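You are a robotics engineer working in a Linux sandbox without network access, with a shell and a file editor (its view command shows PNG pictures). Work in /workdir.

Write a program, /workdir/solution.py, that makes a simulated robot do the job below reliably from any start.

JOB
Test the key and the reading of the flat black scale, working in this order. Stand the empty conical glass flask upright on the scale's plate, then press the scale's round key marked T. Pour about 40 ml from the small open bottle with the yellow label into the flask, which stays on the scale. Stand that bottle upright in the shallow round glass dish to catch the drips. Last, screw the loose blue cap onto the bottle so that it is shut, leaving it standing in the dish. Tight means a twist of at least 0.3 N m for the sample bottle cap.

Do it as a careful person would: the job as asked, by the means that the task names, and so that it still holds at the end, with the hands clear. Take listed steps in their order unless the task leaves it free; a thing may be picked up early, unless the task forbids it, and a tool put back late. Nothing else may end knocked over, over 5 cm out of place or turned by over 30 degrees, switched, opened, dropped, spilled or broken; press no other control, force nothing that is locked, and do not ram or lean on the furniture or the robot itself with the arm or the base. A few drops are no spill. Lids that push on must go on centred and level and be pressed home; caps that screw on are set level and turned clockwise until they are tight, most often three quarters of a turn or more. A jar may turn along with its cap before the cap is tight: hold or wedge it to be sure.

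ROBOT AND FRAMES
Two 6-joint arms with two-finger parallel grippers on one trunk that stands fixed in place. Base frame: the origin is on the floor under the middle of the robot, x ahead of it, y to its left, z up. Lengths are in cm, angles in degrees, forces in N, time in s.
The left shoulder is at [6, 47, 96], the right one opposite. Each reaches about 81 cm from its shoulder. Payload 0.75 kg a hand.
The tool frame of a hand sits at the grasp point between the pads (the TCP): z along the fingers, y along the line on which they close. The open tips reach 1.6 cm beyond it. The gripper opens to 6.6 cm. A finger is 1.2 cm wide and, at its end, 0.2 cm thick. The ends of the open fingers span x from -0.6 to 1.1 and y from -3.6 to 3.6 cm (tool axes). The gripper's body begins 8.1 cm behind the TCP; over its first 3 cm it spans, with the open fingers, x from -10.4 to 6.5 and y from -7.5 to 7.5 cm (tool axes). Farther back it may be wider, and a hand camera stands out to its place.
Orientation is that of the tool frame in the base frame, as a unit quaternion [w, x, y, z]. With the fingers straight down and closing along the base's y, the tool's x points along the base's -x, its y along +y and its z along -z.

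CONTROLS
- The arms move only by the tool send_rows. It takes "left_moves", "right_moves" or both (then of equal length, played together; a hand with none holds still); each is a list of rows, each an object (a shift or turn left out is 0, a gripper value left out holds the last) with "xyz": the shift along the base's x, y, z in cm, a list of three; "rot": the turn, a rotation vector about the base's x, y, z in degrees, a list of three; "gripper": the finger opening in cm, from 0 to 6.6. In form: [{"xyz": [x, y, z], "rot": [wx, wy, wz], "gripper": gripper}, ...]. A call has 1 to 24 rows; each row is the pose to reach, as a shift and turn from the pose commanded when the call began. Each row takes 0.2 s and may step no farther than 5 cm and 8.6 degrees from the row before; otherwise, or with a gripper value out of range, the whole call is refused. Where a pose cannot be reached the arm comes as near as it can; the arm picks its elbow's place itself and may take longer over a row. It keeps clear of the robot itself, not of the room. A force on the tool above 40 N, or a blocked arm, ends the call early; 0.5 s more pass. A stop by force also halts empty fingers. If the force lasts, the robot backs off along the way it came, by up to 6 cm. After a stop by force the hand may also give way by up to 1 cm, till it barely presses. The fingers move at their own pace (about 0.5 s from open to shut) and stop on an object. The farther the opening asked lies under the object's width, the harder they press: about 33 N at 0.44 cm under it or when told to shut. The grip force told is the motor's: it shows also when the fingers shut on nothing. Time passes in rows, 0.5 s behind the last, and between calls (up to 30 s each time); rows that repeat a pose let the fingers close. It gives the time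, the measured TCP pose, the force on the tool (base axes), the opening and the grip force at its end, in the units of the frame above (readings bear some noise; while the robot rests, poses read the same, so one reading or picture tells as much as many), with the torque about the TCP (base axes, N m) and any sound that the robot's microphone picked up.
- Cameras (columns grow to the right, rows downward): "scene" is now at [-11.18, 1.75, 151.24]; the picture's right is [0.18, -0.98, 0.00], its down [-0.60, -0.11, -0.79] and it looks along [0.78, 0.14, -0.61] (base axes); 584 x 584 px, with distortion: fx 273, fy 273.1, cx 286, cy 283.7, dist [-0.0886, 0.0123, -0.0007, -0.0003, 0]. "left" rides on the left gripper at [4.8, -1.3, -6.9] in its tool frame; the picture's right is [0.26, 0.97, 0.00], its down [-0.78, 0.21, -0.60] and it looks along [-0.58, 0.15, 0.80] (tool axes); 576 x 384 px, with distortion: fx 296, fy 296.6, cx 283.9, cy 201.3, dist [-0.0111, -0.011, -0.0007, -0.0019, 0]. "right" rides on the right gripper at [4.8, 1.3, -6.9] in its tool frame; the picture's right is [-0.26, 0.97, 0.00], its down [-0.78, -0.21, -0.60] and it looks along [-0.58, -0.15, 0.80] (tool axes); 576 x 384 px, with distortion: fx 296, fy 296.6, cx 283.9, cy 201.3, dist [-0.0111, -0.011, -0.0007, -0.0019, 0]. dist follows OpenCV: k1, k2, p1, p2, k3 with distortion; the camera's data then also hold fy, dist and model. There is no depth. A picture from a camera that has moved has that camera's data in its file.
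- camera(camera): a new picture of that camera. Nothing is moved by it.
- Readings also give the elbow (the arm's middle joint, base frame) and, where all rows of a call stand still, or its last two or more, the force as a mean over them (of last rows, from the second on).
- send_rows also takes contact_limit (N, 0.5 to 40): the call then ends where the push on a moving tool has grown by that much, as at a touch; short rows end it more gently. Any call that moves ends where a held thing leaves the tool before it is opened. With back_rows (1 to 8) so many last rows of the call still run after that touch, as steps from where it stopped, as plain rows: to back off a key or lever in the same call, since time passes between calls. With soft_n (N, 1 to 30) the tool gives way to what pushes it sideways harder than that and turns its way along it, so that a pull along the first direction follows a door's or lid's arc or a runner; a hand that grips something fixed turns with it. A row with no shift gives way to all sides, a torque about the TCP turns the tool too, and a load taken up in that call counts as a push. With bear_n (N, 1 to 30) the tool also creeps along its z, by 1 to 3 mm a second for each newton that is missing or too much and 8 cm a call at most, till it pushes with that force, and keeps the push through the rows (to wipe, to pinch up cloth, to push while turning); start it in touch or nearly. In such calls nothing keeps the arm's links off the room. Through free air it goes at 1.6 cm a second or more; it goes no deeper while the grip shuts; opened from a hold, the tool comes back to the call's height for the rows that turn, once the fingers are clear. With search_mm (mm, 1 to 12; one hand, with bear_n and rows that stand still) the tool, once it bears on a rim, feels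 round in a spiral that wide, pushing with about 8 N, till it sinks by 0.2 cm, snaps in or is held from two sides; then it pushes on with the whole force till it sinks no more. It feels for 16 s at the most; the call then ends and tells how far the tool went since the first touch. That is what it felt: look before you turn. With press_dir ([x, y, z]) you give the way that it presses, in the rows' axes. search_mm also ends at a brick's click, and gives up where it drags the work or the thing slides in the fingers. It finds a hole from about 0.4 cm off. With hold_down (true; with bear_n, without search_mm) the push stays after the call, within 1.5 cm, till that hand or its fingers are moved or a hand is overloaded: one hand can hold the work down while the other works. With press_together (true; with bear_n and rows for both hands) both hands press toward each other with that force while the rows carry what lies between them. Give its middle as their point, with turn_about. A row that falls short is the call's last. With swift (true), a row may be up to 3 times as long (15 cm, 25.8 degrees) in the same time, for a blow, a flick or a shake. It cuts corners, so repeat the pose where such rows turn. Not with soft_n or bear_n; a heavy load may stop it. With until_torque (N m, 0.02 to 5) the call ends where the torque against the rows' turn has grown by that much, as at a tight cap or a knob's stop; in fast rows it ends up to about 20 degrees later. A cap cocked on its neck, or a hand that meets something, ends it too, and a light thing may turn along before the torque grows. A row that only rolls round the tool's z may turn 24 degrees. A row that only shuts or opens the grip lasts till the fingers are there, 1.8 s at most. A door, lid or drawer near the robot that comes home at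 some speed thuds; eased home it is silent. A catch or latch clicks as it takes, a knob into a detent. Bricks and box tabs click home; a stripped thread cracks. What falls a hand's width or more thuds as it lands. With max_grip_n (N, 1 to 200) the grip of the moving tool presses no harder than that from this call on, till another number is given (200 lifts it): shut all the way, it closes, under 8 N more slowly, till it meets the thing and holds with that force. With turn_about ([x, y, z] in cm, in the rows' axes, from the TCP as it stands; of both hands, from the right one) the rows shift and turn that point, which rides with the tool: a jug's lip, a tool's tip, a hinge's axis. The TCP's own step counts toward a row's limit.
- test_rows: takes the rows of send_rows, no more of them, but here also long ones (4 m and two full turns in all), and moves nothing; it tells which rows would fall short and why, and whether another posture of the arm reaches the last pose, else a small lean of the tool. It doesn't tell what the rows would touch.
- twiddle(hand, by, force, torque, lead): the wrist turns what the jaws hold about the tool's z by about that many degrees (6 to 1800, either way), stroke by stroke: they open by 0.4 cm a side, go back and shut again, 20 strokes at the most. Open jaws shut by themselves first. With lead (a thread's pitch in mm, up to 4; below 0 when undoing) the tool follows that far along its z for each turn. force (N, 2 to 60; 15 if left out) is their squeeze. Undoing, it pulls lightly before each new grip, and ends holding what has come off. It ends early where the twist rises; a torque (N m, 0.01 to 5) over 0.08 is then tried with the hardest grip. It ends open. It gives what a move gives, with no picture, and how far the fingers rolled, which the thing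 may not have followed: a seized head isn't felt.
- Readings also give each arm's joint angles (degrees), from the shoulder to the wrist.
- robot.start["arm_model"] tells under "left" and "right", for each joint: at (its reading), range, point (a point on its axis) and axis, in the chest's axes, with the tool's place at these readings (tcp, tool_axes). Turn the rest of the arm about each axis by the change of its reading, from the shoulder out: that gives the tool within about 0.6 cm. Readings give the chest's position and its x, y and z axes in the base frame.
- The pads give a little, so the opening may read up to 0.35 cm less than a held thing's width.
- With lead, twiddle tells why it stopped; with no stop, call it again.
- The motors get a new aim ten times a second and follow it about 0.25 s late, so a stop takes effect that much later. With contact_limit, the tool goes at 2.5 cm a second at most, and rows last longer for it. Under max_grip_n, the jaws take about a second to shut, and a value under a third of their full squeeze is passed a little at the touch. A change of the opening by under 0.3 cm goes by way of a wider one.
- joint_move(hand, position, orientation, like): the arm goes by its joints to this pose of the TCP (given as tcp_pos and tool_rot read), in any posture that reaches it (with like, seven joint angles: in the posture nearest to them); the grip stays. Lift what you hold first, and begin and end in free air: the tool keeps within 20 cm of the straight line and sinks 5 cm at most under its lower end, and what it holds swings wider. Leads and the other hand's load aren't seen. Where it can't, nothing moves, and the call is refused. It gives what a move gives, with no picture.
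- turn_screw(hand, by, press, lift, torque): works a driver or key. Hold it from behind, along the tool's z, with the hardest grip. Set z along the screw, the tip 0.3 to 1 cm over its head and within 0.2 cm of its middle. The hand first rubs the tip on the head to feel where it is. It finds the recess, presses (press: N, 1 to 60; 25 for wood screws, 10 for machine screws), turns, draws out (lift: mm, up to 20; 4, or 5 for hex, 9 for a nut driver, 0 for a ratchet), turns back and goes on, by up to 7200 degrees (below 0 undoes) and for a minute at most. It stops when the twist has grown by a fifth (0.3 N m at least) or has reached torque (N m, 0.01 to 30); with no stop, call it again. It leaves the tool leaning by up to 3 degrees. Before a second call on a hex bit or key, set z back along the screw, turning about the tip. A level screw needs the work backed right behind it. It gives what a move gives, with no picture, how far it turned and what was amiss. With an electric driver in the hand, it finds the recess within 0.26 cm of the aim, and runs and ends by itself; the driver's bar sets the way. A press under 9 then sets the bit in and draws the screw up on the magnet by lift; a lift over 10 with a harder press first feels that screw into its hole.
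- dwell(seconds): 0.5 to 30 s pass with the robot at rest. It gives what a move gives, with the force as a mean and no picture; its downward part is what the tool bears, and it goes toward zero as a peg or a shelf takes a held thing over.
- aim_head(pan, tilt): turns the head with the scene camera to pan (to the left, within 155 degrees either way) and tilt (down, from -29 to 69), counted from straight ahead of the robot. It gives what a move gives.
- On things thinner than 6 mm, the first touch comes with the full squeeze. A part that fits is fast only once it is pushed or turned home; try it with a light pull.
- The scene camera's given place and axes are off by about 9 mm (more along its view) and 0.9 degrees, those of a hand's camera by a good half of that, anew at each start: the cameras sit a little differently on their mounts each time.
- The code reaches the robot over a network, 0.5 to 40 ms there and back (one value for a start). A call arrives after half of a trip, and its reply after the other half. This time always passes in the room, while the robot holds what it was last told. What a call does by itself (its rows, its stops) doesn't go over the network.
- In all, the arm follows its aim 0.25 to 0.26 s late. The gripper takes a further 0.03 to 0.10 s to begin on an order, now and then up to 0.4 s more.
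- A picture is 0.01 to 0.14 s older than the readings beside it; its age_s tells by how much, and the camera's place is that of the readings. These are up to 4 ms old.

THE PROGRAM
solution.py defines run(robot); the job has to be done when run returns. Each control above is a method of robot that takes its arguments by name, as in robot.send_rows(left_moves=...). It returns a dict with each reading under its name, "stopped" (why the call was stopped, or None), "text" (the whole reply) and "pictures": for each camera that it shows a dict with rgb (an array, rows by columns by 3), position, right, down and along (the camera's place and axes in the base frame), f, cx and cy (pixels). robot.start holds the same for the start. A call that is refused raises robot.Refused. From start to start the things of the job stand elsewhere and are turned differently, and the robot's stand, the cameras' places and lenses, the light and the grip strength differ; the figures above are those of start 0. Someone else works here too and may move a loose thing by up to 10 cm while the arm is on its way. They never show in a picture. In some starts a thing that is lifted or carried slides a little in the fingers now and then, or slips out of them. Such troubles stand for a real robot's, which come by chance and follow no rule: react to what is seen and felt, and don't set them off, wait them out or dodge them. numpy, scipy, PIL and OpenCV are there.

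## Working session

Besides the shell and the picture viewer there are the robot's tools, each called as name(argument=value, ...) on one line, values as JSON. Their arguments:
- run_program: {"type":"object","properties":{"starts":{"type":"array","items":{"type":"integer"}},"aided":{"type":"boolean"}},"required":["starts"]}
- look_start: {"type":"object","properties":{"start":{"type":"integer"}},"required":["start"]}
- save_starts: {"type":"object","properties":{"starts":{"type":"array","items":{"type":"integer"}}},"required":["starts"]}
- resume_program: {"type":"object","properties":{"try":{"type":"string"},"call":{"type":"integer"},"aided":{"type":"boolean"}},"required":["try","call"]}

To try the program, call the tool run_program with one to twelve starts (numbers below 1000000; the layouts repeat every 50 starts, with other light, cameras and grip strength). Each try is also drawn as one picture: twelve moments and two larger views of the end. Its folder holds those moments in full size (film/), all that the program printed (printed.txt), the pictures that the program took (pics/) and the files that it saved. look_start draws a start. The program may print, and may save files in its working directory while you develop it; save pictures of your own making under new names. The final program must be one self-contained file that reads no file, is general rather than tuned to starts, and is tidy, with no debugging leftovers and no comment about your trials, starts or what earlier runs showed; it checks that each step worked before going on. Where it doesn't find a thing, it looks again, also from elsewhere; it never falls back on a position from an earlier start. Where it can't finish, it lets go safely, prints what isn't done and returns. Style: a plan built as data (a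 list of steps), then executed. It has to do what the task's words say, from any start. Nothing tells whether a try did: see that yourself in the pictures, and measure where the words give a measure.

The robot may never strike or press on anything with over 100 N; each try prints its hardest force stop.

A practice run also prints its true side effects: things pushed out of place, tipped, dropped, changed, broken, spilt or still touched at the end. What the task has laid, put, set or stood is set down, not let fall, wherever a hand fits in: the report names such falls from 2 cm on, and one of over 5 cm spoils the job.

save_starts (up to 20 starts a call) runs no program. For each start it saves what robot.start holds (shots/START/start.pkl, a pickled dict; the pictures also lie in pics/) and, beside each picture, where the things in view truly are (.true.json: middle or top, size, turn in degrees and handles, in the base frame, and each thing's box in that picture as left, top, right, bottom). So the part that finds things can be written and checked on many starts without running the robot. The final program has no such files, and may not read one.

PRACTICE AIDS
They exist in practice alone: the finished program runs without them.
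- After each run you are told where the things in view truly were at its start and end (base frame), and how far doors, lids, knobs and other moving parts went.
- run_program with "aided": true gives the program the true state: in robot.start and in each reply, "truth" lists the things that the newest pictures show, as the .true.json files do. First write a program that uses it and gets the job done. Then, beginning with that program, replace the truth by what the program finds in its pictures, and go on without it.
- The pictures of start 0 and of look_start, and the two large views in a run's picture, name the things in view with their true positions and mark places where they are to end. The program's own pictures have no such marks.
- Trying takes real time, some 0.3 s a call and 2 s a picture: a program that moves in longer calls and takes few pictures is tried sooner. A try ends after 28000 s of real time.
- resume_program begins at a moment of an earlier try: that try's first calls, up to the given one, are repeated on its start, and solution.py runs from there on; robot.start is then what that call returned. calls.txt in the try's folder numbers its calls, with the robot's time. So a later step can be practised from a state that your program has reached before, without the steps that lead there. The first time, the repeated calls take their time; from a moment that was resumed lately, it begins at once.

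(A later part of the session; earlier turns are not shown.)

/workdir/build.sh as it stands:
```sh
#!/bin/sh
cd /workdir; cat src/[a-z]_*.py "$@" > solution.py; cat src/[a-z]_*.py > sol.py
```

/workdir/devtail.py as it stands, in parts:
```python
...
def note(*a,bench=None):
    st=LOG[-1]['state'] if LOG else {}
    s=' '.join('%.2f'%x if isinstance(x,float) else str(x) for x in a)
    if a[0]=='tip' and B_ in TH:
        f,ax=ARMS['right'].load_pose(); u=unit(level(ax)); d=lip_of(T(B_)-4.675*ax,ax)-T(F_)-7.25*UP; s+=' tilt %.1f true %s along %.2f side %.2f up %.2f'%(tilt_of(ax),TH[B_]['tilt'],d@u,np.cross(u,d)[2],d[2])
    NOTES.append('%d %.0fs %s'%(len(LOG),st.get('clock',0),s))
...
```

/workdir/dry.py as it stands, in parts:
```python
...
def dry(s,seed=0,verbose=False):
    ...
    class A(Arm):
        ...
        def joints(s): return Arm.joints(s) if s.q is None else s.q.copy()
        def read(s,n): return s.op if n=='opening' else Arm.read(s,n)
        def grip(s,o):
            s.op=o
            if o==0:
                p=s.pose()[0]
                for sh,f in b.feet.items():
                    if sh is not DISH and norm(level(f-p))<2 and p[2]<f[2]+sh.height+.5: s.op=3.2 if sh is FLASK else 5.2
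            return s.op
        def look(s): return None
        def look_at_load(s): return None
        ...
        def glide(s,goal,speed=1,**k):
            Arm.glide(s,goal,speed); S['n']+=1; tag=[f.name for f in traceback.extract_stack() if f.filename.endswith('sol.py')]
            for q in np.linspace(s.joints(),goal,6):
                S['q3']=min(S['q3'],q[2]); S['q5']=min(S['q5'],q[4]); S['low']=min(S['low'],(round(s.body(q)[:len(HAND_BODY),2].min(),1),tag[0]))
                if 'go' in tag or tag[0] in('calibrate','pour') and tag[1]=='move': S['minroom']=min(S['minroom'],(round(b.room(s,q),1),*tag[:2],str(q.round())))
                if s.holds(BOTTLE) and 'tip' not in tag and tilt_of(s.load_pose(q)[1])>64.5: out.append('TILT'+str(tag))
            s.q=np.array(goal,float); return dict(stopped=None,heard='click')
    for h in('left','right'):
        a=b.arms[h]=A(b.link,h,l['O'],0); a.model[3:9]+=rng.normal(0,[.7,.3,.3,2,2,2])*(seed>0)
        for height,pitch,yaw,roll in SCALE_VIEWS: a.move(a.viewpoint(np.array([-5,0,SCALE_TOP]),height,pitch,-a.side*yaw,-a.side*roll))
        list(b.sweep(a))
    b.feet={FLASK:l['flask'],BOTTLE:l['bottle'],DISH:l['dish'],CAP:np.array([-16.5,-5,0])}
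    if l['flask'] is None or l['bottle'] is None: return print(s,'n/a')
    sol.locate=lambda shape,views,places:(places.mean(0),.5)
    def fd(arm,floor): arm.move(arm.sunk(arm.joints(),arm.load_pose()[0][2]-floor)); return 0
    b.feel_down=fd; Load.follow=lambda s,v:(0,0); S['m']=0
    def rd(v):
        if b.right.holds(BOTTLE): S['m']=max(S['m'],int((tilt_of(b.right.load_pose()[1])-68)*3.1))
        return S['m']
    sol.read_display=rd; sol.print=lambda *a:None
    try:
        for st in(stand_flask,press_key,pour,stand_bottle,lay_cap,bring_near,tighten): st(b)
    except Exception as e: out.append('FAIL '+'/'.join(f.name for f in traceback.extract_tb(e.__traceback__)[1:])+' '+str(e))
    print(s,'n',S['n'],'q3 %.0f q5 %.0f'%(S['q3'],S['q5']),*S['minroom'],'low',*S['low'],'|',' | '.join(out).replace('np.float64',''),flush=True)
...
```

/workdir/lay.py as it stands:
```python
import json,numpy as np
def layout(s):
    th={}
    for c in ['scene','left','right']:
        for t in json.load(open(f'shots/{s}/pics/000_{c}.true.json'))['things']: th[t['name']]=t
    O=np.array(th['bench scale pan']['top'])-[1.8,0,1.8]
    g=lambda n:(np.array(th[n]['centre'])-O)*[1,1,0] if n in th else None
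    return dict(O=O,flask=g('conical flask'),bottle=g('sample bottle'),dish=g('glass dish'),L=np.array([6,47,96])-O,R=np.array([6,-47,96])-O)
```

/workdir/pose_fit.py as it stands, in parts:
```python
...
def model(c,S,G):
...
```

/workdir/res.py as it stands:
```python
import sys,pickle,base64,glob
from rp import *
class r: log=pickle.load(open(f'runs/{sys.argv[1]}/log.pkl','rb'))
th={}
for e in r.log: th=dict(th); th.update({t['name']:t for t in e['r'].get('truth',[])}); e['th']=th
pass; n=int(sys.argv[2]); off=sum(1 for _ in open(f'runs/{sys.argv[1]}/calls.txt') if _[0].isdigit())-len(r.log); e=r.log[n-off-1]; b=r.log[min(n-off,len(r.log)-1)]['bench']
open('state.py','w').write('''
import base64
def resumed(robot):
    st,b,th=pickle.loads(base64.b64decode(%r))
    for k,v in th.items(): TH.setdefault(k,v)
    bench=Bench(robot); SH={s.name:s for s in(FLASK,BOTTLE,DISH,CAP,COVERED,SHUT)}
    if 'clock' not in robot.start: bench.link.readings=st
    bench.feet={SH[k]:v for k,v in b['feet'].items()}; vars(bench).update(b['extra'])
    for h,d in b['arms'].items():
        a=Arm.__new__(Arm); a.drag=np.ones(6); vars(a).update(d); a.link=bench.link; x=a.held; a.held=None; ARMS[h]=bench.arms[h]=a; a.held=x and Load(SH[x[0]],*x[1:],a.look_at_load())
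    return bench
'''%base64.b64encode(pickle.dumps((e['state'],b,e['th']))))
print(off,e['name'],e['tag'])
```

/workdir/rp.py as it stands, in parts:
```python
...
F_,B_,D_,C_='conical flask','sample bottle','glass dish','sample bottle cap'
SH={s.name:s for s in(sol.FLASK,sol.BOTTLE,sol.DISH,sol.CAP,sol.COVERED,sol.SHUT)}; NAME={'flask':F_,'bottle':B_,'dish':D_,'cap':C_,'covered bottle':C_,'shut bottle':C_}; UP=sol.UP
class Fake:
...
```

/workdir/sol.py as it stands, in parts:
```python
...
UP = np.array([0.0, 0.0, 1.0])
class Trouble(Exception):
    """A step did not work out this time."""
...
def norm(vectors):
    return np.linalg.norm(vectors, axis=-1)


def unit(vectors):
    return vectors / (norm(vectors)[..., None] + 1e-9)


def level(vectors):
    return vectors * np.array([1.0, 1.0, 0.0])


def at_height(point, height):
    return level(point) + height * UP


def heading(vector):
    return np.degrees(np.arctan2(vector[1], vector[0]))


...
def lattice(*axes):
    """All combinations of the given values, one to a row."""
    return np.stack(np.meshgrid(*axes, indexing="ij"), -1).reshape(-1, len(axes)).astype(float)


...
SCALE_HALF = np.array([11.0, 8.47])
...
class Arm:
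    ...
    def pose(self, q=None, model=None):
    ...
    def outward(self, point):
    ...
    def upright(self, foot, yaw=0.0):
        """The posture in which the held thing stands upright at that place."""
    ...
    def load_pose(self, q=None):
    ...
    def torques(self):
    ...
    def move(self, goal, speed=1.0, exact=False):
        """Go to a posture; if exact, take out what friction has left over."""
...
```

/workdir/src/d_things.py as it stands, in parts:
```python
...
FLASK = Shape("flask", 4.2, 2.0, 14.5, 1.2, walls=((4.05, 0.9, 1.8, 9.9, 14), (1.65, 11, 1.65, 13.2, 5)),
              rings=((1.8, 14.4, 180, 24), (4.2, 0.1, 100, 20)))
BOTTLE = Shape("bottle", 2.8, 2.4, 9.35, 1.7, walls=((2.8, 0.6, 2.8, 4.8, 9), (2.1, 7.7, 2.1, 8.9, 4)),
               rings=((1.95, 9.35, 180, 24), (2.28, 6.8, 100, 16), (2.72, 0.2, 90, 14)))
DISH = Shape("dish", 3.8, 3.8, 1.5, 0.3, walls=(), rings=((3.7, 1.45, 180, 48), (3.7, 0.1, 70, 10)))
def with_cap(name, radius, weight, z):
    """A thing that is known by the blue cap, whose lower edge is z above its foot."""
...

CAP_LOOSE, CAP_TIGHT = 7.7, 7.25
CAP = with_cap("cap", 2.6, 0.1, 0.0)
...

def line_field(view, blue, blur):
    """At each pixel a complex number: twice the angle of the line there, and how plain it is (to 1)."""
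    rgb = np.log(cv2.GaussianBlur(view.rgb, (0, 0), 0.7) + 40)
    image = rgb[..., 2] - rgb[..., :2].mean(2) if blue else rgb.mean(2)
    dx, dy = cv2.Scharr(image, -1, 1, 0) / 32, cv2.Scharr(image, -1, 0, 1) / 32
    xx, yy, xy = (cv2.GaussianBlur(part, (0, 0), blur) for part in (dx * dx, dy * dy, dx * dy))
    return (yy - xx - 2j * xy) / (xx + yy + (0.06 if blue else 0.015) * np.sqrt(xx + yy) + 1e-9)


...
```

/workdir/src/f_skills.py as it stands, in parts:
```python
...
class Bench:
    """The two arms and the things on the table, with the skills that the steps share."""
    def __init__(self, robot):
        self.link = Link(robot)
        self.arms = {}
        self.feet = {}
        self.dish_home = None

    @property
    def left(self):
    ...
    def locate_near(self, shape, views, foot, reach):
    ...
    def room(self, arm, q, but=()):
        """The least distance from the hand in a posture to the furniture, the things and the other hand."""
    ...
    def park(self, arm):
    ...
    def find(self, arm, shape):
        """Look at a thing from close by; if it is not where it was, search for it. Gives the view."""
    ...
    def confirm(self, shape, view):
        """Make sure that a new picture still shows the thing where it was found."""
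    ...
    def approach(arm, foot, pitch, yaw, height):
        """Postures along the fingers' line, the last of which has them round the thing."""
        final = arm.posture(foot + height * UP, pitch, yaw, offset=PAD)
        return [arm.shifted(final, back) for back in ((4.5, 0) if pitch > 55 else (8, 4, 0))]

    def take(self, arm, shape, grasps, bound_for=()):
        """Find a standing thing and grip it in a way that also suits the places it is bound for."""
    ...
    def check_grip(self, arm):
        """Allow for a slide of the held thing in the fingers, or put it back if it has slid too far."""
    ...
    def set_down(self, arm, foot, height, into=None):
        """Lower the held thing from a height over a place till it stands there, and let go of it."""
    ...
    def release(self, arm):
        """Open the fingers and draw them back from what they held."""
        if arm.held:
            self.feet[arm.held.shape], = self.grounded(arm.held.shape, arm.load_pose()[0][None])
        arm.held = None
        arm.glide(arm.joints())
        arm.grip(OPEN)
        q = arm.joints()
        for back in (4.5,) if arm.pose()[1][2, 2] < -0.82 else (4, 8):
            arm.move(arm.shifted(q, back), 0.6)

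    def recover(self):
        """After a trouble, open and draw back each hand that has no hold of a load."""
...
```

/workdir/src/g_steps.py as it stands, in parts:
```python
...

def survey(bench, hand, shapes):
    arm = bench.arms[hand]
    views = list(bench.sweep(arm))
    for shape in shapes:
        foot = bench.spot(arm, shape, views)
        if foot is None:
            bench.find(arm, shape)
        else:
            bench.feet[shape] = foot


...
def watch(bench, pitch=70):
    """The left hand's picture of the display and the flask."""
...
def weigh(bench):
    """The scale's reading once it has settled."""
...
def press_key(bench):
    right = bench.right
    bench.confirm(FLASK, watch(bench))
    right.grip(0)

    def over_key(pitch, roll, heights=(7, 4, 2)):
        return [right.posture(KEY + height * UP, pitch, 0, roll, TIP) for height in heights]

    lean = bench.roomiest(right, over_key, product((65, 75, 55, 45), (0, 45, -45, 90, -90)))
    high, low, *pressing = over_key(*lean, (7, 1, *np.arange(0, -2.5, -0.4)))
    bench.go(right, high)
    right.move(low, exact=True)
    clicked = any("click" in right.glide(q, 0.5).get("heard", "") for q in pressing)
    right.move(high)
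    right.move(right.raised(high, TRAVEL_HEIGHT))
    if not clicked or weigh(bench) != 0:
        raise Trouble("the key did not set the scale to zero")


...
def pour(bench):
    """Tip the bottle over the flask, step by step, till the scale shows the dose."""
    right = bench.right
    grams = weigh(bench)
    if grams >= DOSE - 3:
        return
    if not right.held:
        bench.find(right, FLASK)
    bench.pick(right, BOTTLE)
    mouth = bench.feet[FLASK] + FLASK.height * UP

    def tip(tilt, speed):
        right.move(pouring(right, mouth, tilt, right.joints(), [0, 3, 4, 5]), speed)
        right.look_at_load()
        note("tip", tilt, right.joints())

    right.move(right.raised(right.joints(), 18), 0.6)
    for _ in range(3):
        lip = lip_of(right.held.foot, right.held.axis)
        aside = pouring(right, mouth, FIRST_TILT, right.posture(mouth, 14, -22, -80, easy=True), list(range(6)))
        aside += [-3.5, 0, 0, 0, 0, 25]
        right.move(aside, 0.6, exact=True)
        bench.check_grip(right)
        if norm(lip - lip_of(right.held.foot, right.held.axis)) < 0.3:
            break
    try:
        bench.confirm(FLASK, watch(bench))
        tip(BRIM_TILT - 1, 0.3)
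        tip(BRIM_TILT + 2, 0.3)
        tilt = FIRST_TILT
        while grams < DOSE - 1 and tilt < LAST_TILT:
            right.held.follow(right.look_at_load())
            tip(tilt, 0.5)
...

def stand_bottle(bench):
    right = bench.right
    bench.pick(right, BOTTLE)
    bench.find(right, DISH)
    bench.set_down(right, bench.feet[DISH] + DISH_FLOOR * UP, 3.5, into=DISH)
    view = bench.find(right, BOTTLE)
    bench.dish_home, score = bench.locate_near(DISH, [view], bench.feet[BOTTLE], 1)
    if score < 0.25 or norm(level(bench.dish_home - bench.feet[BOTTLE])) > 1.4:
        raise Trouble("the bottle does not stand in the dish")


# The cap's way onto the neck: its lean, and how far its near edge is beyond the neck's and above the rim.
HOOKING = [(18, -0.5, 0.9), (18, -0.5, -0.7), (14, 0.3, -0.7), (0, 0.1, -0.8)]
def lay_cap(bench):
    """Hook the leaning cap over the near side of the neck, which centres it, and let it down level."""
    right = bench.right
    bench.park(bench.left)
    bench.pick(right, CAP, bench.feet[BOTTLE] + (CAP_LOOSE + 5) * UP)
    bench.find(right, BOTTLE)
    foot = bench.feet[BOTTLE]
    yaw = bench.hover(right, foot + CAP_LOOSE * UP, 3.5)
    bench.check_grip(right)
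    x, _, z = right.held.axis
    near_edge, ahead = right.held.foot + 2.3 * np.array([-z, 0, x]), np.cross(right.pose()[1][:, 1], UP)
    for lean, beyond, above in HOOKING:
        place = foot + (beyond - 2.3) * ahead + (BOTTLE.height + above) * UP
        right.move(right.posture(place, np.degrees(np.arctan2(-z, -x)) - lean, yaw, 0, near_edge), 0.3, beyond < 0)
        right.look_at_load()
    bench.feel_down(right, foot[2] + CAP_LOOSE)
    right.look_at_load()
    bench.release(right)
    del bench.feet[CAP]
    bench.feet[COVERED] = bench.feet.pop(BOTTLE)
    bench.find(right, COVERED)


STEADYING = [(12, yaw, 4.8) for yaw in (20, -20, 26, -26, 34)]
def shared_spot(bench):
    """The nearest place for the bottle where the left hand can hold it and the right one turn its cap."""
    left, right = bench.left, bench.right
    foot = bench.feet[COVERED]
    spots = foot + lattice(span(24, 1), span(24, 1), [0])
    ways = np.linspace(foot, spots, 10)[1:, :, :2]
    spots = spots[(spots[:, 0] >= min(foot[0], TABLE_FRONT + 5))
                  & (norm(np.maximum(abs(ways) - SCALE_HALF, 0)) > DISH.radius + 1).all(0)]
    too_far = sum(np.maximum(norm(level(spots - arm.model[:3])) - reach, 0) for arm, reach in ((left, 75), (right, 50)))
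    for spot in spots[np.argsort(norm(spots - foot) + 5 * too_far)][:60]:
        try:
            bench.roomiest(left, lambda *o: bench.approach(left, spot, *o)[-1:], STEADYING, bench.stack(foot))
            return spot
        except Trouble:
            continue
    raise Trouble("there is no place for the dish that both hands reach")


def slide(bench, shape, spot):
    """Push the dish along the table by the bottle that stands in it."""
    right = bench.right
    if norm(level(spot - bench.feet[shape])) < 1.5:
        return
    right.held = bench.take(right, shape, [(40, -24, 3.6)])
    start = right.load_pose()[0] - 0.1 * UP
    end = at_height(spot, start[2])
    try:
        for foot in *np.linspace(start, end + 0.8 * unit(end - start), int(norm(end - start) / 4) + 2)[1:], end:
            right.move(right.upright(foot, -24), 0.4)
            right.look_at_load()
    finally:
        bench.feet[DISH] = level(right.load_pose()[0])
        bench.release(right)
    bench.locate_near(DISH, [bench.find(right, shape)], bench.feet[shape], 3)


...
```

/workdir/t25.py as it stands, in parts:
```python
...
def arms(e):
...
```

resume_program(try="030_start35", call=240, aided=true)

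```text
start 35: the program ran to its end; ended at 494 s after 71 calls; force stops 0; side effects: bar dish was pushed out of place; sample bottle is still touched; sample bottle/cap is still touched; picture: runs/031_start35/film.png
truly, at the start (base frame, cm): conical flask middle [42.4, 9.6, 97.2], turned 36.0 degrees; bench scale pan top [50.8, -10.0, 91.8], turned -90.0 degrees; bench scale tare button middle [40.4, -15.5, 91.9], slid to -0.0 (shut 0.0, open 0.2); sample bottle middle [55.0, -34.6, 94.7], turned 61.0 degrees; glass dish middle [41.9, -35.9, 90.7], turned -95.0 degrees; hood light switch middle [50.9, 35.0, 130.0], turned to 14.0 degrees (shut -14.0, open 14.0); fan switch middle [50.9, 35.0, 137.0], turned to 14.0 degrees (shut -14.0, open 14.0); sample bottle cap middle [32.5, -15.0, 91.2], turned -90.0 degrees
truly, at the end (base frame, cm): conical flask middle [50.8, -10.0, 99.0], turned 32.0 degrees; bench scale pan top [50.8, -10.0, 91.8], turned -90.0 degrees; bench scale tare button middle [40.4, -15.5, 91.9], slid to -0.0 (shut 0.0, open 0.2); sample bottle middle [35.0, -21.9, 95.1], turned 80.0 degrees; glass dish middle [34.8, -21.7, 90.7], turned -72.0 degrees; sample bottle cap middle [35.0, -21.9, 99.0], turned -82.0 degrees; bench scale middle [49.0, -10.0, 90.9], turned -90.0 degrees; memory module middle [66.2, -24.5, 90.5], turned -85.0 degrees; intake tray middle [69.5, -25.0, 91.6], turned -86.0 degrees; memory module middle [69.6, -25.2, 90.5], turned -87.0 degrees; laptop memory module middle [72.8, -20.5, 90.5], turned -86.0 degrees; laptop memory module middle [73.3, -28.5, 90.5], turned -84.0 degrees; right waste cupboard door middle [34.7, -24.9, 50.9], turned to 0.0 degrees (shut 0.0, open 108.0)
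truly, parts that move: bench scale tare button slides from 0 (shut) to 2 (open) mm: -0 at the start, -0 to -0 on the way, -0 at the end; hood light switch turns from -14 (shut) to 14 (open) degrees: 14 at the start, 14 to 14 on the way, 14 at the end; fan switch turns from -14 (shut) to 14 (open) degrees: 14 at the start, 14 to 14 on the way, 14 at the end; right waste cupboard door turns from 0 (shut) to 108 (open) degrees: 0 at the start, 0 to 0 on the way, 0 at the end
```

```bash
cd /workdir && cat runs/031_start35/notes.txt | cut -c1-250
```

```text
0 0s STEP tighten
3 375s   loc tighten/take/find/locate_near covered bottle [-14.25 -11.32   0.4 ] 0.57 err [-0.15  0.28  0.05]
3 375s room left [12.  20.   4.8] 2.07
5 378s   loc tighten/take/confirm/locate_near covered bottle [-14.33 -11.12   0.4 ] 0.46 err [-0.23  0.48  0.05]
5 378s   loc tighten/take/locate_near covered bottle [-14.25 -11.28   0.4 ] 0.57 err [-0.15  0.32  0.05]
9 389s   exact tighten/take 1 [-0.05  0.05 -0.05]
14 395s   loc tighten/take/find/locate_near covered bottle [-14.17 -11.74   0.4 ] 0.54 err [-0.07  0.06  0.05]
14 395s room right [ 90.   -53.99   9.55] 1.26
16 399s   loc tighten/take/confirm/locate_near covered bottle [-14.25 -11.78   0.4 ] 0.56 err [-0.15  0.02  0.05]
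16 399s   loc tighten/take/locate_near covered bottle [-14.25 -11.74   0.4 ] 0.60 err [-0.15  0.06  0.05]
19 403s   exact tighten/take 2 [-0.01  0.02  0.07]
22 404s cap -90.0 bottle 81.0 dish -71.0 rel 171.0 z 9.3 tilt 0 pos [-14.  -11.8   5.1]
27 413s 80 [-0.08 -0.06 -0.07 -0.11] 4.99 32.7 cap -169.0 bottle 81.0 dish -72.0 rel 250.0 z 9.3 tilt 0 pos [-14.1 -11.8   5.1]
37 432s 160 [-0.11 -0.1  -0.1  -0.07] 4.96 33.0 cap 112.0 bottle 81.0 dish -71.0 rel 329.0 z 9.2 tilt 0 pos [-14.1 -11.9   5.1]
47 450s 240 [-0.1  -0.08 -0.11 -0.06] 4.99 32.9 cap 33.0 bottle 81.0 dish -71.0 rel 48.0 z 9.2 tilt 0 pos [-14.3 -12.    5.2]
57 468s 320 [-0.09 -0.12 -0.12 -0.1 ] 4.99 33.0 cap -46.0 bottle 81.0 dish -72.0 rel 127.0 z 9.0 tilt 0 pos [-14.3 -12.    5.1]
71 494s 360 [-0.1  -0.1  -0.05 -0.23 -0.28 -0.36 -0.51 -0.56] 5.02 32.7 cap -82.0 bottle 80.0 dish -72.0 rel 162.0 z 9.0 tilt 0 pos [-14.  -11.9   5.1]
```

```bash
cd /workdir; python3 - <<'E'
from lay import *
from sol import *
out=[]
for s in range(40):
    l=layout(s); sp=lattice(np.arange(-17,8,.5),np.arange(-40,20,.5),[0])
    sp=sp[norm(np.maximum(abs(sp[:,:2])-SCALE_HALF,0))>4.8]
    L=norm(level(sp-l['L'])); R=norm(level(sp-l['R'])); m=np.maximum(L-75,R-50); i=m.argmin()
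    out.append((round(m[i],1),s,l['O'][:2].round(0),sp[i][:2],l['dish'][:2].round(0),round(norm(level(l['dish']-l['R'])))))
for o in sorted(out,key=lambda o:-o[0])[:12]: print(*o)
print(np.sort([layout(s)['O'][0] for s in range(40)]).round())
print(np.sort([layout(s)['O'][1] for s in range(40)]).round())
E
```

```text
1.0 37 [64.  5.] [-17. -22.] [-12. -25.] 54
-2.4 12 [59.  0.] [-17. -16.] [-12. -28.] 45
-2.4 15 [59.  0.] [-17. -16.] [-11. -23.] 48
-5.4 0 [54.  5.] [-17. -20.] [-15. -20.] 46
-5.4 2 [54.  5.] [-17. -20.] [-17. -20.] 44
-5.4 16 [54. -5.] [-17. -10.] [ -7. -23.] 45
-5.4 19 [54. -5.] [-17. -10.] [ -8. -30.] 41
-5.4 20 [54.  5.] [-17. -20.] [-11. -20.] 50
-5.4 22 [54.  5.] [-17. -20.] [-10. -30.] 43
-5.4 27 [54.  5.] [-17. -20.] [  1. -26.] 55
-5.4 31 [54.  5.] [-17. -20.] [-17. -29.] 39
-5.4 32 [54.  5.] [-17. -20.] [-15. -19.] 46
[44. 44. 44. 44. 44. 44. 44. 44. 44. 44. 44. 44. 44. 49. 49. 49. 49. 49.
 49. 49. 49. 49. 49. 49. 49. 49. 49. 54. 54. 54. 54. 54. 54. 54. 54. 54.
 54. 59. 59. 64.]
[-10. -10.  -5.  -5.  -5.  -5.  -5.   0.   0.   0.   0.   0.   0.   0.
   0.   0.   5.   5.   5.   5.   5.   5.   5.   5.   5.   5.   5.   5.
   5.   5.   5.   5.   5.   5.   5.  10.  10.  10.  10.  10.]
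```

```bash
cd /workdir && python3 - <<'E'
p='src/d_things.py'; s=open(p).read()
a=s.index('CAP_LOOSE, CAP_TIGHT'); b=s.index('def line_field')
s=s[:a]+'''CAP_SEAT = 7.65  # height of the cap's lower edge where the thread takes it
CAP = with_cap("cap", 2.6, 0.1, 0.0)
CAPPED = with_cap("capped bottle", 2.8, 0.7, CAP_SEAT)


'''+s[b:]
open(p,'w').write(s)

p='src/f_skills.py'; s=open(p).read()
s=s.replace("((4.5, 0) if pitch > 55","((3.5, 0) if pitch > 55").replace("for back in (4.5,) if","for back in (3.5,) if")
s+='''
    def clear_hands(self):
        """Put down what the hands hold, each thing where it last stood, and move them out of the way."""
        for arm in self.arms.values():
            if arm.held:
                self.set_down(arm, self.feet[arm.held.shape], 3)
            self.park(arm)
'''
open(p,'w').write(s)

p='src/g_steps.py'; s=open(p).read()
s=s.replace("COVERED","CAPPED").replace("CAP_LOOSE","CAP_SEAT").replace("def survey(bench, hand, shapes)","def survey(bench, hand, *shapes)")
s=s.replace("    bench.confirm(FLASK, watch(bench))\n    right.grip(0)","    watch(bench)\n    right.grip(0)")
s=s.replace("    if not right.held:\n        bench.find(right, FLASK)\n","    bench.find(right, FLASK)\n")
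s=s.replace("TABLE_FRONT + 5))","TABLE_FRONT + 4))").replace("spot - bench.feet[shape])) < 1.5","spot - bench.feet[shape])) < 1.2")
s=s.replace("    bench.check_grip(right)\n    x, _, z","    bench.check_grip(right)\n    bench.locate_near(BOTTLE, [right.look()], foot, 0.5)\n    x, _, z")
a=s.index('def slide(')
s=s[:a]+'''def slide(bench, spot):
    """Push the dish along the table by the bottle that stands in it."""
    right = bench.right
    if norm(level(spot - bench.feet[CAPPED])) < 1.2:
        return
    right.held = bench.take(right, CAPPED, [(40, -24, 3.6)])
    start = right.load_pose()[0] - 0.1 * UP
    end = at_height(spot, start[2])
    try:
        for foot in *np.linspace(start, end + 0.8 * unit(end - start), int(norm(end - start) / 4) + 2)[1:], end:
            right.move(right.upright(foot, -24), 0.4)
    finally:
        bench.feet[DISH] = level(right.load_pose()[0])
        bench.release(right)
    check_in_dish(bench, CAPPED)


def bring_near(bench):
    bench.park(bench.right)
    spot = shared_spot(bench)
    note("spot", spot - bench.feet[CAPPED])
    slide(bench, spot)


def put_back(bench):
    bench.park(bench.left)
    check_in_dish(bench, CAPPED)
    slide(bench, bench.dish_home)


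STROKE = 80
TIGHT, TWIST_PER_DEGREE = 0.55, 0.025  # N m as the wrist reads it, of which up to 0.1 are its own friction


def turn_cap(arm, end):
    """Roll the hand clockwise to a joint angle, in smaller steps as the twist grows. Gives the twist."""
    twist = 0.0
    tw = []
    while twist < TIGHT and arm.joints()[5] < end - 2:
        q = arm.joints()
        q[5] = min(q[5] + np.clip((TIGHT - twist) / TWIST_PER_DEGREE, 3, 20), end)
        arm.move(q)
        twist = -arm.torques()[5]
        tw.append(twist)
    note("  twists", np.array(tw))
    return twist


def tighten(bench):
    """The left hand holds the bottle, the right one turns the cap with its free side toward the left."""
    left, right = bench.left, bench.right
    bench.park(right)
    bench.take(left, CAPPED, STEADYING)
    facing = heading(left.pose()[1][:, 2]) - heading(right.outward(bench.feet[CAPPED]))
    bench.take(right, CAPPED, [(90, facing + STROKE / 2, CAP_SEAT + 1.8)])
    start = right.joints()
    for _ in range(10):
        twist = turn_cap(right, start[5] + STROKE)
        bench.cap_turn += right.joints()[5] - start[5]
        if twist >= TIGHT:
            break
        right.grip(6.2)
        right.move(start, 1.5)
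        right.grip(0)
    if twist < TIGHT or bench.cap_turn < 150:
        raise Trouble("the cap does not run down its thread")
    print(f"The cap is tight after {bench.cap_turn:.0f} degrees; the wrist reads {twist:.2f} N m.")
    bench.release(right)
    bench.release(left)


def look_over(bench):
    bench.park(bench.right)
    bench.confirm(FLASK, watch(bench))
    print(f"The flask stands on the scale, which shows {weigh(bench)} g.")
'''
s=s.replace('''def stand_bottle(bench):''','''def check_in_dish(bench, bottle):
    view = bench.find(bench.right, bottle)
    dish, score = bench.locate_near(DISH, [view], bench.feet[bottle], 1.5)
    if score < 0.25 or norm(level(dish - bench.feet[bottle])) > 1.4:
        raise Trouble("the bottle does not stand in the dish")
    bench.feet[DISH] = dish


def stand_bottle(bench):''')
a=s.index("    view = bench.find(right, BOTTLE)\n    bench.dish_home"); b=s.index("# The cap's way onto")
s=s[:a]+"    check_in_dish(bench, BOTTLE)\n    bench.dish_home = bench.feet[DISH]\n\n\n"+s[b:]
open(p,'w').write(s)
p='src/f_skills.py'; s=open(p).read()
s=s.replace("        self.dish_home = None\n","        self.dish_home = None\n        self.cap_turn = 0.0\n")
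open(p,'w').write(s)
E
cat > src/h_plan.py <<'E'


# ---------------------------------------------------------------- plan

ATTEMPTS = 4
# What each step is for, the function that does it and checks it, and its arguments.
PLAN = [
    ("learn how the right arm stands", calibrate, "right"),
    ("find the bottle, the dish and the cap", survey, "right", BOTTLE, DISH, CAP),
    ("learn how the left arm stands", calibrate, "left"),
    ("find the flask", survey, "left", FLASK),
    ("stand the flask on the scale", stand_flask),
    ("press the key marked T", press_key),
    ("pour about 40 ml into the flask", pour),
    ("stand the bottle in the dish", stand_bottle),
    ("set the cap on the bottle", lay_cap),
    ("bring the dish within reach of both hands", bring_near),
    ("screw the cap tight", tighten),
    ("push the dish back to its place", put_back),
    ("look the work over", look_over),
    ("move the hands clear", Bench.clear_hands),
]
GIVING_UP = [("let go", Bench.recover), PLAN[-1]]


def carry_out(bench, purpose, action, *arguments):
    """Try a step a few times. Gives whether it worked."""
    for attempt in range(ATTEMPTS):
        note("STEP", action.__name__)
        try:
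            if attempt:
                bench.recover()
            action(bench, *arguments)
            return True
        except Trouble as trouble:
            note("TROUBLE", trouble)
            print(f"Could not {purpose}: {trouble}.")
    return False


def run(robot):
    bench = Bench(robot)
    for index, step in enumerate(PLAN):
        if not carry_out(bench, *step):
            for last_step in GIVING_UP:
                carry_out(bench, *last_step)
            print("Not done: " + "; ".join(purpose for purpose, *_ in PLAN[index:]) + ".")
            return
    print("The job is done.")
E
sed -i 's/COVERED,SHUT/CAPPED/; s/sol.COVERED,sol.SHUT/sol.CAPPED/; s/covered bottle/capped bottle/' res.py rp.py devtail.py
python3 - <<'E'
p='/workdir/dry.py'; s=open(p).read()
s=s.replace("for st in(stand_flask,press_key,pour,stand_bottle,lay_cap,bring_near,tighten): st(b)","for _,st in PLAN[4:]: st(b)")
s=s.replace("        def look(s): return None","        def torques(s): return np.array([0,0,0,0,0,-.6*(b.cap_turn>300)])\n        def look(s): return None")
s=s.replace("if 'go' in tag or tag[0] in('calibrate','pour') and tag[1]=='move':","if 'go' in tag or 'turn_cap' in tag or tag[:2]==['tighten','release']:").replace("b.room(s,q)","b.room(s,q,() if 'go' in tag else (CAPPED,DISH))")
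s=s.replace("(places.mean(0),.5)","(places[len(places)//2],.5)")
open(p,'w').write(s)
E
./build.sh devtail.py; python3 dry.py 0:40 1 | cut -c1-250
```

```text
0 n 150 q3 53 q5 17 0.7 tighten turn_cap [ 44.  20.  73.  -2.  82. 117.] low 0.8 tighten | spot [0. 0. 0.] | room right [ 90.   -52.23   9.45] 0.9
14 n 145 q3 60 q5 17 0.7 tighten turn_cap [ 44.  13.  84.   1.  84. 118.] low 0.8 tighten | spot [0. 0. 0.] | room right [ 90.   -53.97   9.45] 0.9
8 n 146 q3 65 q5 17 0.7 tighten turn_cap [ 53.   8.  90.  -5.  82. 128.] low 0.8 tighten | spot [0. 0. 0.] | room right [ 90.   -65.92   9.45] 0.9
6 n 144 q3 58 q5 19 0.7 tighten turn_cap [ 39.   8.  90.   2.  85. 117.] low 0.8 tighten | spot [0. 0. 0.] | room right [ 90.   -51.65   9.45] 0.9
4 n 145 q3 60 q5 17 0.7 tighten turn_cap [ 39.  10.  88.   1.  80. 117.] low 0.8 tighten | spot [0. 0. 0.] | room right [ 90.   -51.81   9.45] 0.9
10 n 150 q3 58 q5 17 0.7 tighten turn_cap [ 54.   9.  89.   3.  83. 134.] low 0.8 tighten | spot [0. 0. 0.] | room right [ 90.   -69.25   9.45] 0.9
2 n 149 q3 54 q5 17 0.7 tighten turn_cap [ 45.  17.  78.  -4.  81. 121.] low 0.8 tighten | spot [0. 0. 0.] | room right [ 90.   -54.55   9.45] 0.9
12 n 185 q3 54 q5 10 0.7 tighten turn_cap [ 38.  25.  66.  -4.  89. 109.] low 0.8 tighten | spot [-3. 10.  0.] | room right [ 90.   -42.8    9.45] 0.9
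3 n 147 q3 50 q5 17 0.0 tighten release [ -81.   52.   50.  104.   25. -106.] low 0.8 tighten | spot [0. 1. 0.] | room right [ 90.   -57.38   9.45] 0.9
7 n 151 q3 53 q5 17 0.7 tighten turn_cap [ 54.  19.  75.   1.  83. 127.] low 0.8 tighten | spot [0. 0. 0.] | room right [ 90.   -65.39   9.45] 0.9
11 n 145 q3 63 q5 17 0.7 tighten turn_cap [ 47.   6.  94.   2.  79. 127.] low 0.8 tighten | spot [0. 0. 0.] | room right [ 90.   -61.22   9.45] 0.9
9 n 170 q3 56 q5 17 0.7 tighten turn_cap [ 40.   5.  94.  -1.  80. 119.] low 0.8 tighten | spot [-2.  3.  0.] | room right [ 90.   -52.87   9.45] 0.9
1 n 175 q3 57 q5 17 0.7 tighten turn_cap [ 40.   3.  97.  -1.  82. 117.] low 0.8 tighten | spot [-2.  4.  0.] | room right [ 90.   -55.1    9.45] 0.9
5 n 180 q3 51 q5 17 0.7 tighten turn_cap [ 48.  28.  59.  -1.  90. 123.] low 0.8 tighten | spot [-2. -2.  0.] | room right [ 90.   -54.72   9.45] 0.9
15 n 186 q3 53 q5 17 0.7 tighten turn_cap [ 38.  25.  66.   2.  89. 108.] low 0.8 tighten | spot [-4.  5.  0.] | room right [ 90.   -42.88   9.45] 0.9
13 n 176 q3 58 q5 17 0.7 tighten turn_cap [ 37.  17.  78.  -2.  89. 112.] low 0.8 tighten | spot [-4.  7.  0.] | room right [ 90.   -46.61   9.45] 0.9
18 n 148 q3 63 q5 17 0.7 tighten turn_cap [ 59.  15.  81.   0.  87. 139.] low 0.8 tighten | spot [0. 0. 0.] | room right [ 90.   -73.94   9.45] 0.9
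20 n 156 q3 51 q5 17 0.7 tighten turn_cap [ 41.  28.  59.  -0.  93. 107.] low 0.8 tighten | spot [0. 0. 0.] | room right [ 90.   -45.15   9.45] 0.9
28 n 148 q3 59 q5 17 0.7 tighten turn_cap [ 56.   1.  99.  -1.  77. 135.] low 0.8 tighten | spot [0. 0. 0.] | room right [ 90.   -74.75   9.45] 0.9
16 n 179 q3 52 q5 16 0.7 tighten turn_cap [ 37.  22.  71.  -0.  85. 109.] low 0.8 tighten | spot [-4. 10.  0.] | room right [ 40.  -24.    3.6] 0.8 | room right [ 90.   -44.02   9.45] 0.9 | room right [ 40.  -24.    3.6] 0.9
22 n 175 q3 53 q5 17 0.7 tighten turn_cap [ 38.  17.  78.  -1.  85. 110.] low 0.8 tighten | spot [-3.  6.  0.] | room right [ 90.   -46.24   9.45] 0.9
24 n 172 q3 57 q5 17 0.7 tighten turn_cap [ 42.   4.  96.  -2.  83. 118.] low 0.8 tighten | spot [0. 5. 0.] | room right [ 90.   -54.24   9.45] 0.9
26 n 184 q3 49 q5 17 0.7 tighten turn_cap [ 54.  30.  58.  -1.  96. 132.] low 0.8 tighten | spot [-1. -1.  0.] | room right [ 90.   -63.25   9.45] 0.9
30 n 175 q3 57 q5 17 0.7 tighten turn_cap [ 41.   4.  96.   0.  81. 119.] low 0.8 tighten | spot [-2.  5.  0.] | room right [ 90.   -54.6    9.45] 0.9
23 n 148 q3 59 q5 17 0.7 tighten turn_cap [ 57.   6.  93.   1.  81. 142.] low 0.8 tighten | spot [0. 0. 0.] | room right [ 90.   -74.54   9.45] 0.9
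25 n 148 q3 56 q5 17 0.7 tighten turn_cap [ 42.   1. 100.   2.  83.  71.] low 0.8 tighten | spot [0. 0. 0.] | room right [ 90.   -56.31   9.45] 0.9
21 n 172 q3 54 q5 17 0.7 tighten turn_cap [ 44.  -7. 108.   1.  80.  69.] low 0.8 tighten | spot [-1.  4.  0.] | room right [ 90.   -58.88   9.45] 0.9
17 n 152 q3 53 q5 17 0.7 tighten turn_cap [ 50.   2.  99.  -1.  82. 130.] low 0.8 tighten | spot [0. 0. 0.] | room right [ 90.   -67.66   9.45] 0.9
19 n 180 q3 52 q5 17 0.7 tighten turn_cap [ 39.  11.  87.   3.  82. 114.] low 0.8 tighten | spot [-8. 14.  0.] | room right [ 90.   -50.1    9.45] 0.9
29 n 172 q3 57 q5 17 0.7 tighten turn_cap [ 40.   7.  93.  -1.  79. 113.] low 0.8 tighten | spot [-3.  5.  0.] | room right [ 40.  -24.    3.6] 1.0 | room right [ 90.   -52.55   9.45] 0.9 | room right [ 40.  -24.    3.6] 1.0
27 n 189 q3 50 q5 17 0.7 tighten turn_cap [ 37.  30.  59.   1.  91. 107.] low 0.8 tighten | spot [-10.   5.   0.] | room right [ 90.   -41.87   9.45] 0.9
31 n 178 q3 53 q5 17 0.7 tighten turn_cap [ 39.   9.  88.  -0.  81. 112.] low 0.8 tighten | spot [0. 3. 0.] | room right [ 90.   -45.65   9.45] 0.9
32 n 147 q3 53 q5 18 0.7 tighten turn_cap [ 44.  22.  71.  -2.  91. 117.] low 0.8 tighten | spot [0. 0. 0.] | room right [ 90.   -51.88   9.45] 0.9
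36 n 164 q3 44 q5 17 0.7 tighten turn_cap [ 40.  32.  53.  -1.  94. 105.] low 0.8 tighten | spot [-1.  0.  0.] | room right [ 90.   -41.81   9.45] 0.8
38 n 167 q3 56 q5 16 0.7 tighten turn_cap [ 43.  -3. 104.   1.  76.  70.] low 0.8 tighten | spot [0. 3. 0.] | room right [ 40.  -24.    3.6] 0.9 | room right [ 90.   -58.74   9.45] 0.9 | room right [ 40.  -24.    3.6] 0.8
34 n 177 q3 57 q5 17 0.7 tighten turn_cap [ 39.  12.  85.  -1.  86. 116.] low 0.8 tighten | spot [-5. 11.  0.] | room right [ 90.   -49.13   9.45] 0.9
33 n 155 q3 52 q5 17 0.7 tighten turn_cap [ 47.  22.  72.  -2.  87. 119.] low 0.8 tighten | room right [ 65 -45] 0.8 | spot [0. 0. 0.] | room right [ 90.   -54.24   9.45] 0.9
37 n 143 q3 39 q5 10 1.0 lay_cap find [31. 13. 84. -4. 51.  2.] low 0.8 tighten | spot [-5.  4.  0.] | room right [ 90.   -39.35   9.45] 0.1 | FAIL tighten/take/roomiest the right hand has no room or no reach there
39 n 177 q3 55 q5 16 0.7 tighten turn_cap [ 38.  28.  63.  -0.  88. 106.] low 0.8 tighten | spot [-4.  6.  0.] | room right [ 40.  -24.    3.6] 1.0 | room right [ 90.   -42.05   9.45] 0.9 | room right [ 40.  -24.    3.6] 1.0
35 n 183 q3 54 q5 17 0.7 tighten turn_cap [ 42.   2.  98.  -4.  79. 115.] low 0.8 tighten | spot [-9. 13.  0.] | room right [ 90.   -51.55   9.45] 0.9
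```

```bash
cd /workdir && python3 - <<'E'
p='src/g_steps.py'; s=open(p).read()
s=s.replace("""    too_far = sum(np.maximum(norm(level(spots - arm.model[:3])) - reach, 0) for arm, reach in ((left, 75), (right, 50)))
    for spot in spots[np.argsort(norm(spots - foot) + 5 * too_far)][:60]:""","""    strain = sum(np.maximum(norm(level(spots - arm.model[:3])) - reach, 0) ** 2
                 for arm, reach in ((left, 75), (right, 49)))
    for spot in spots[np.argsort(norm(spots - foot) + 2 * strain)][:60]:""")
open(p,'w').write(s)
E
./build.sh devtail.py; python3 dry.py 37,36,20,3 1 | cut -c1-250
```

```text
3 n 147 q3 50 q5 17 0.0 tighten release [ -81.   52.   50.  104.   25. -106.] low 0.8 tighten | spot [0. 0. 0.] | room right [ 90.   -57.38   9.45] 0.9
20 n 156 q3 51 q5 17 0.7 tighten turn_cap [ 41.  28.  59.  -0.  93. 107.] low 0.8 tighten | spot [0. 0. 0.] | room right [ 90.   -45.15   9.45] 0.9
36 n 184 q3 51 q5 17 0.7 tighten turn_cap [ 40.  28.  60.  -1.  91. 106.] low 0.8 tighten | spot [-1. -1.  0.] | room right [ 90.   -42.69   9.45] 0.9
37 n 214 q3 39 q5 10 -0.3 tighten release [ -63.   52.   48.  106.   23. -110.] low 0.8 tighten | spot [-5.  2.  0.] | room right [ 90.   -38.25   9.45] 0.9 | room right [ 40.  -24.    3.6] 1.0
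```

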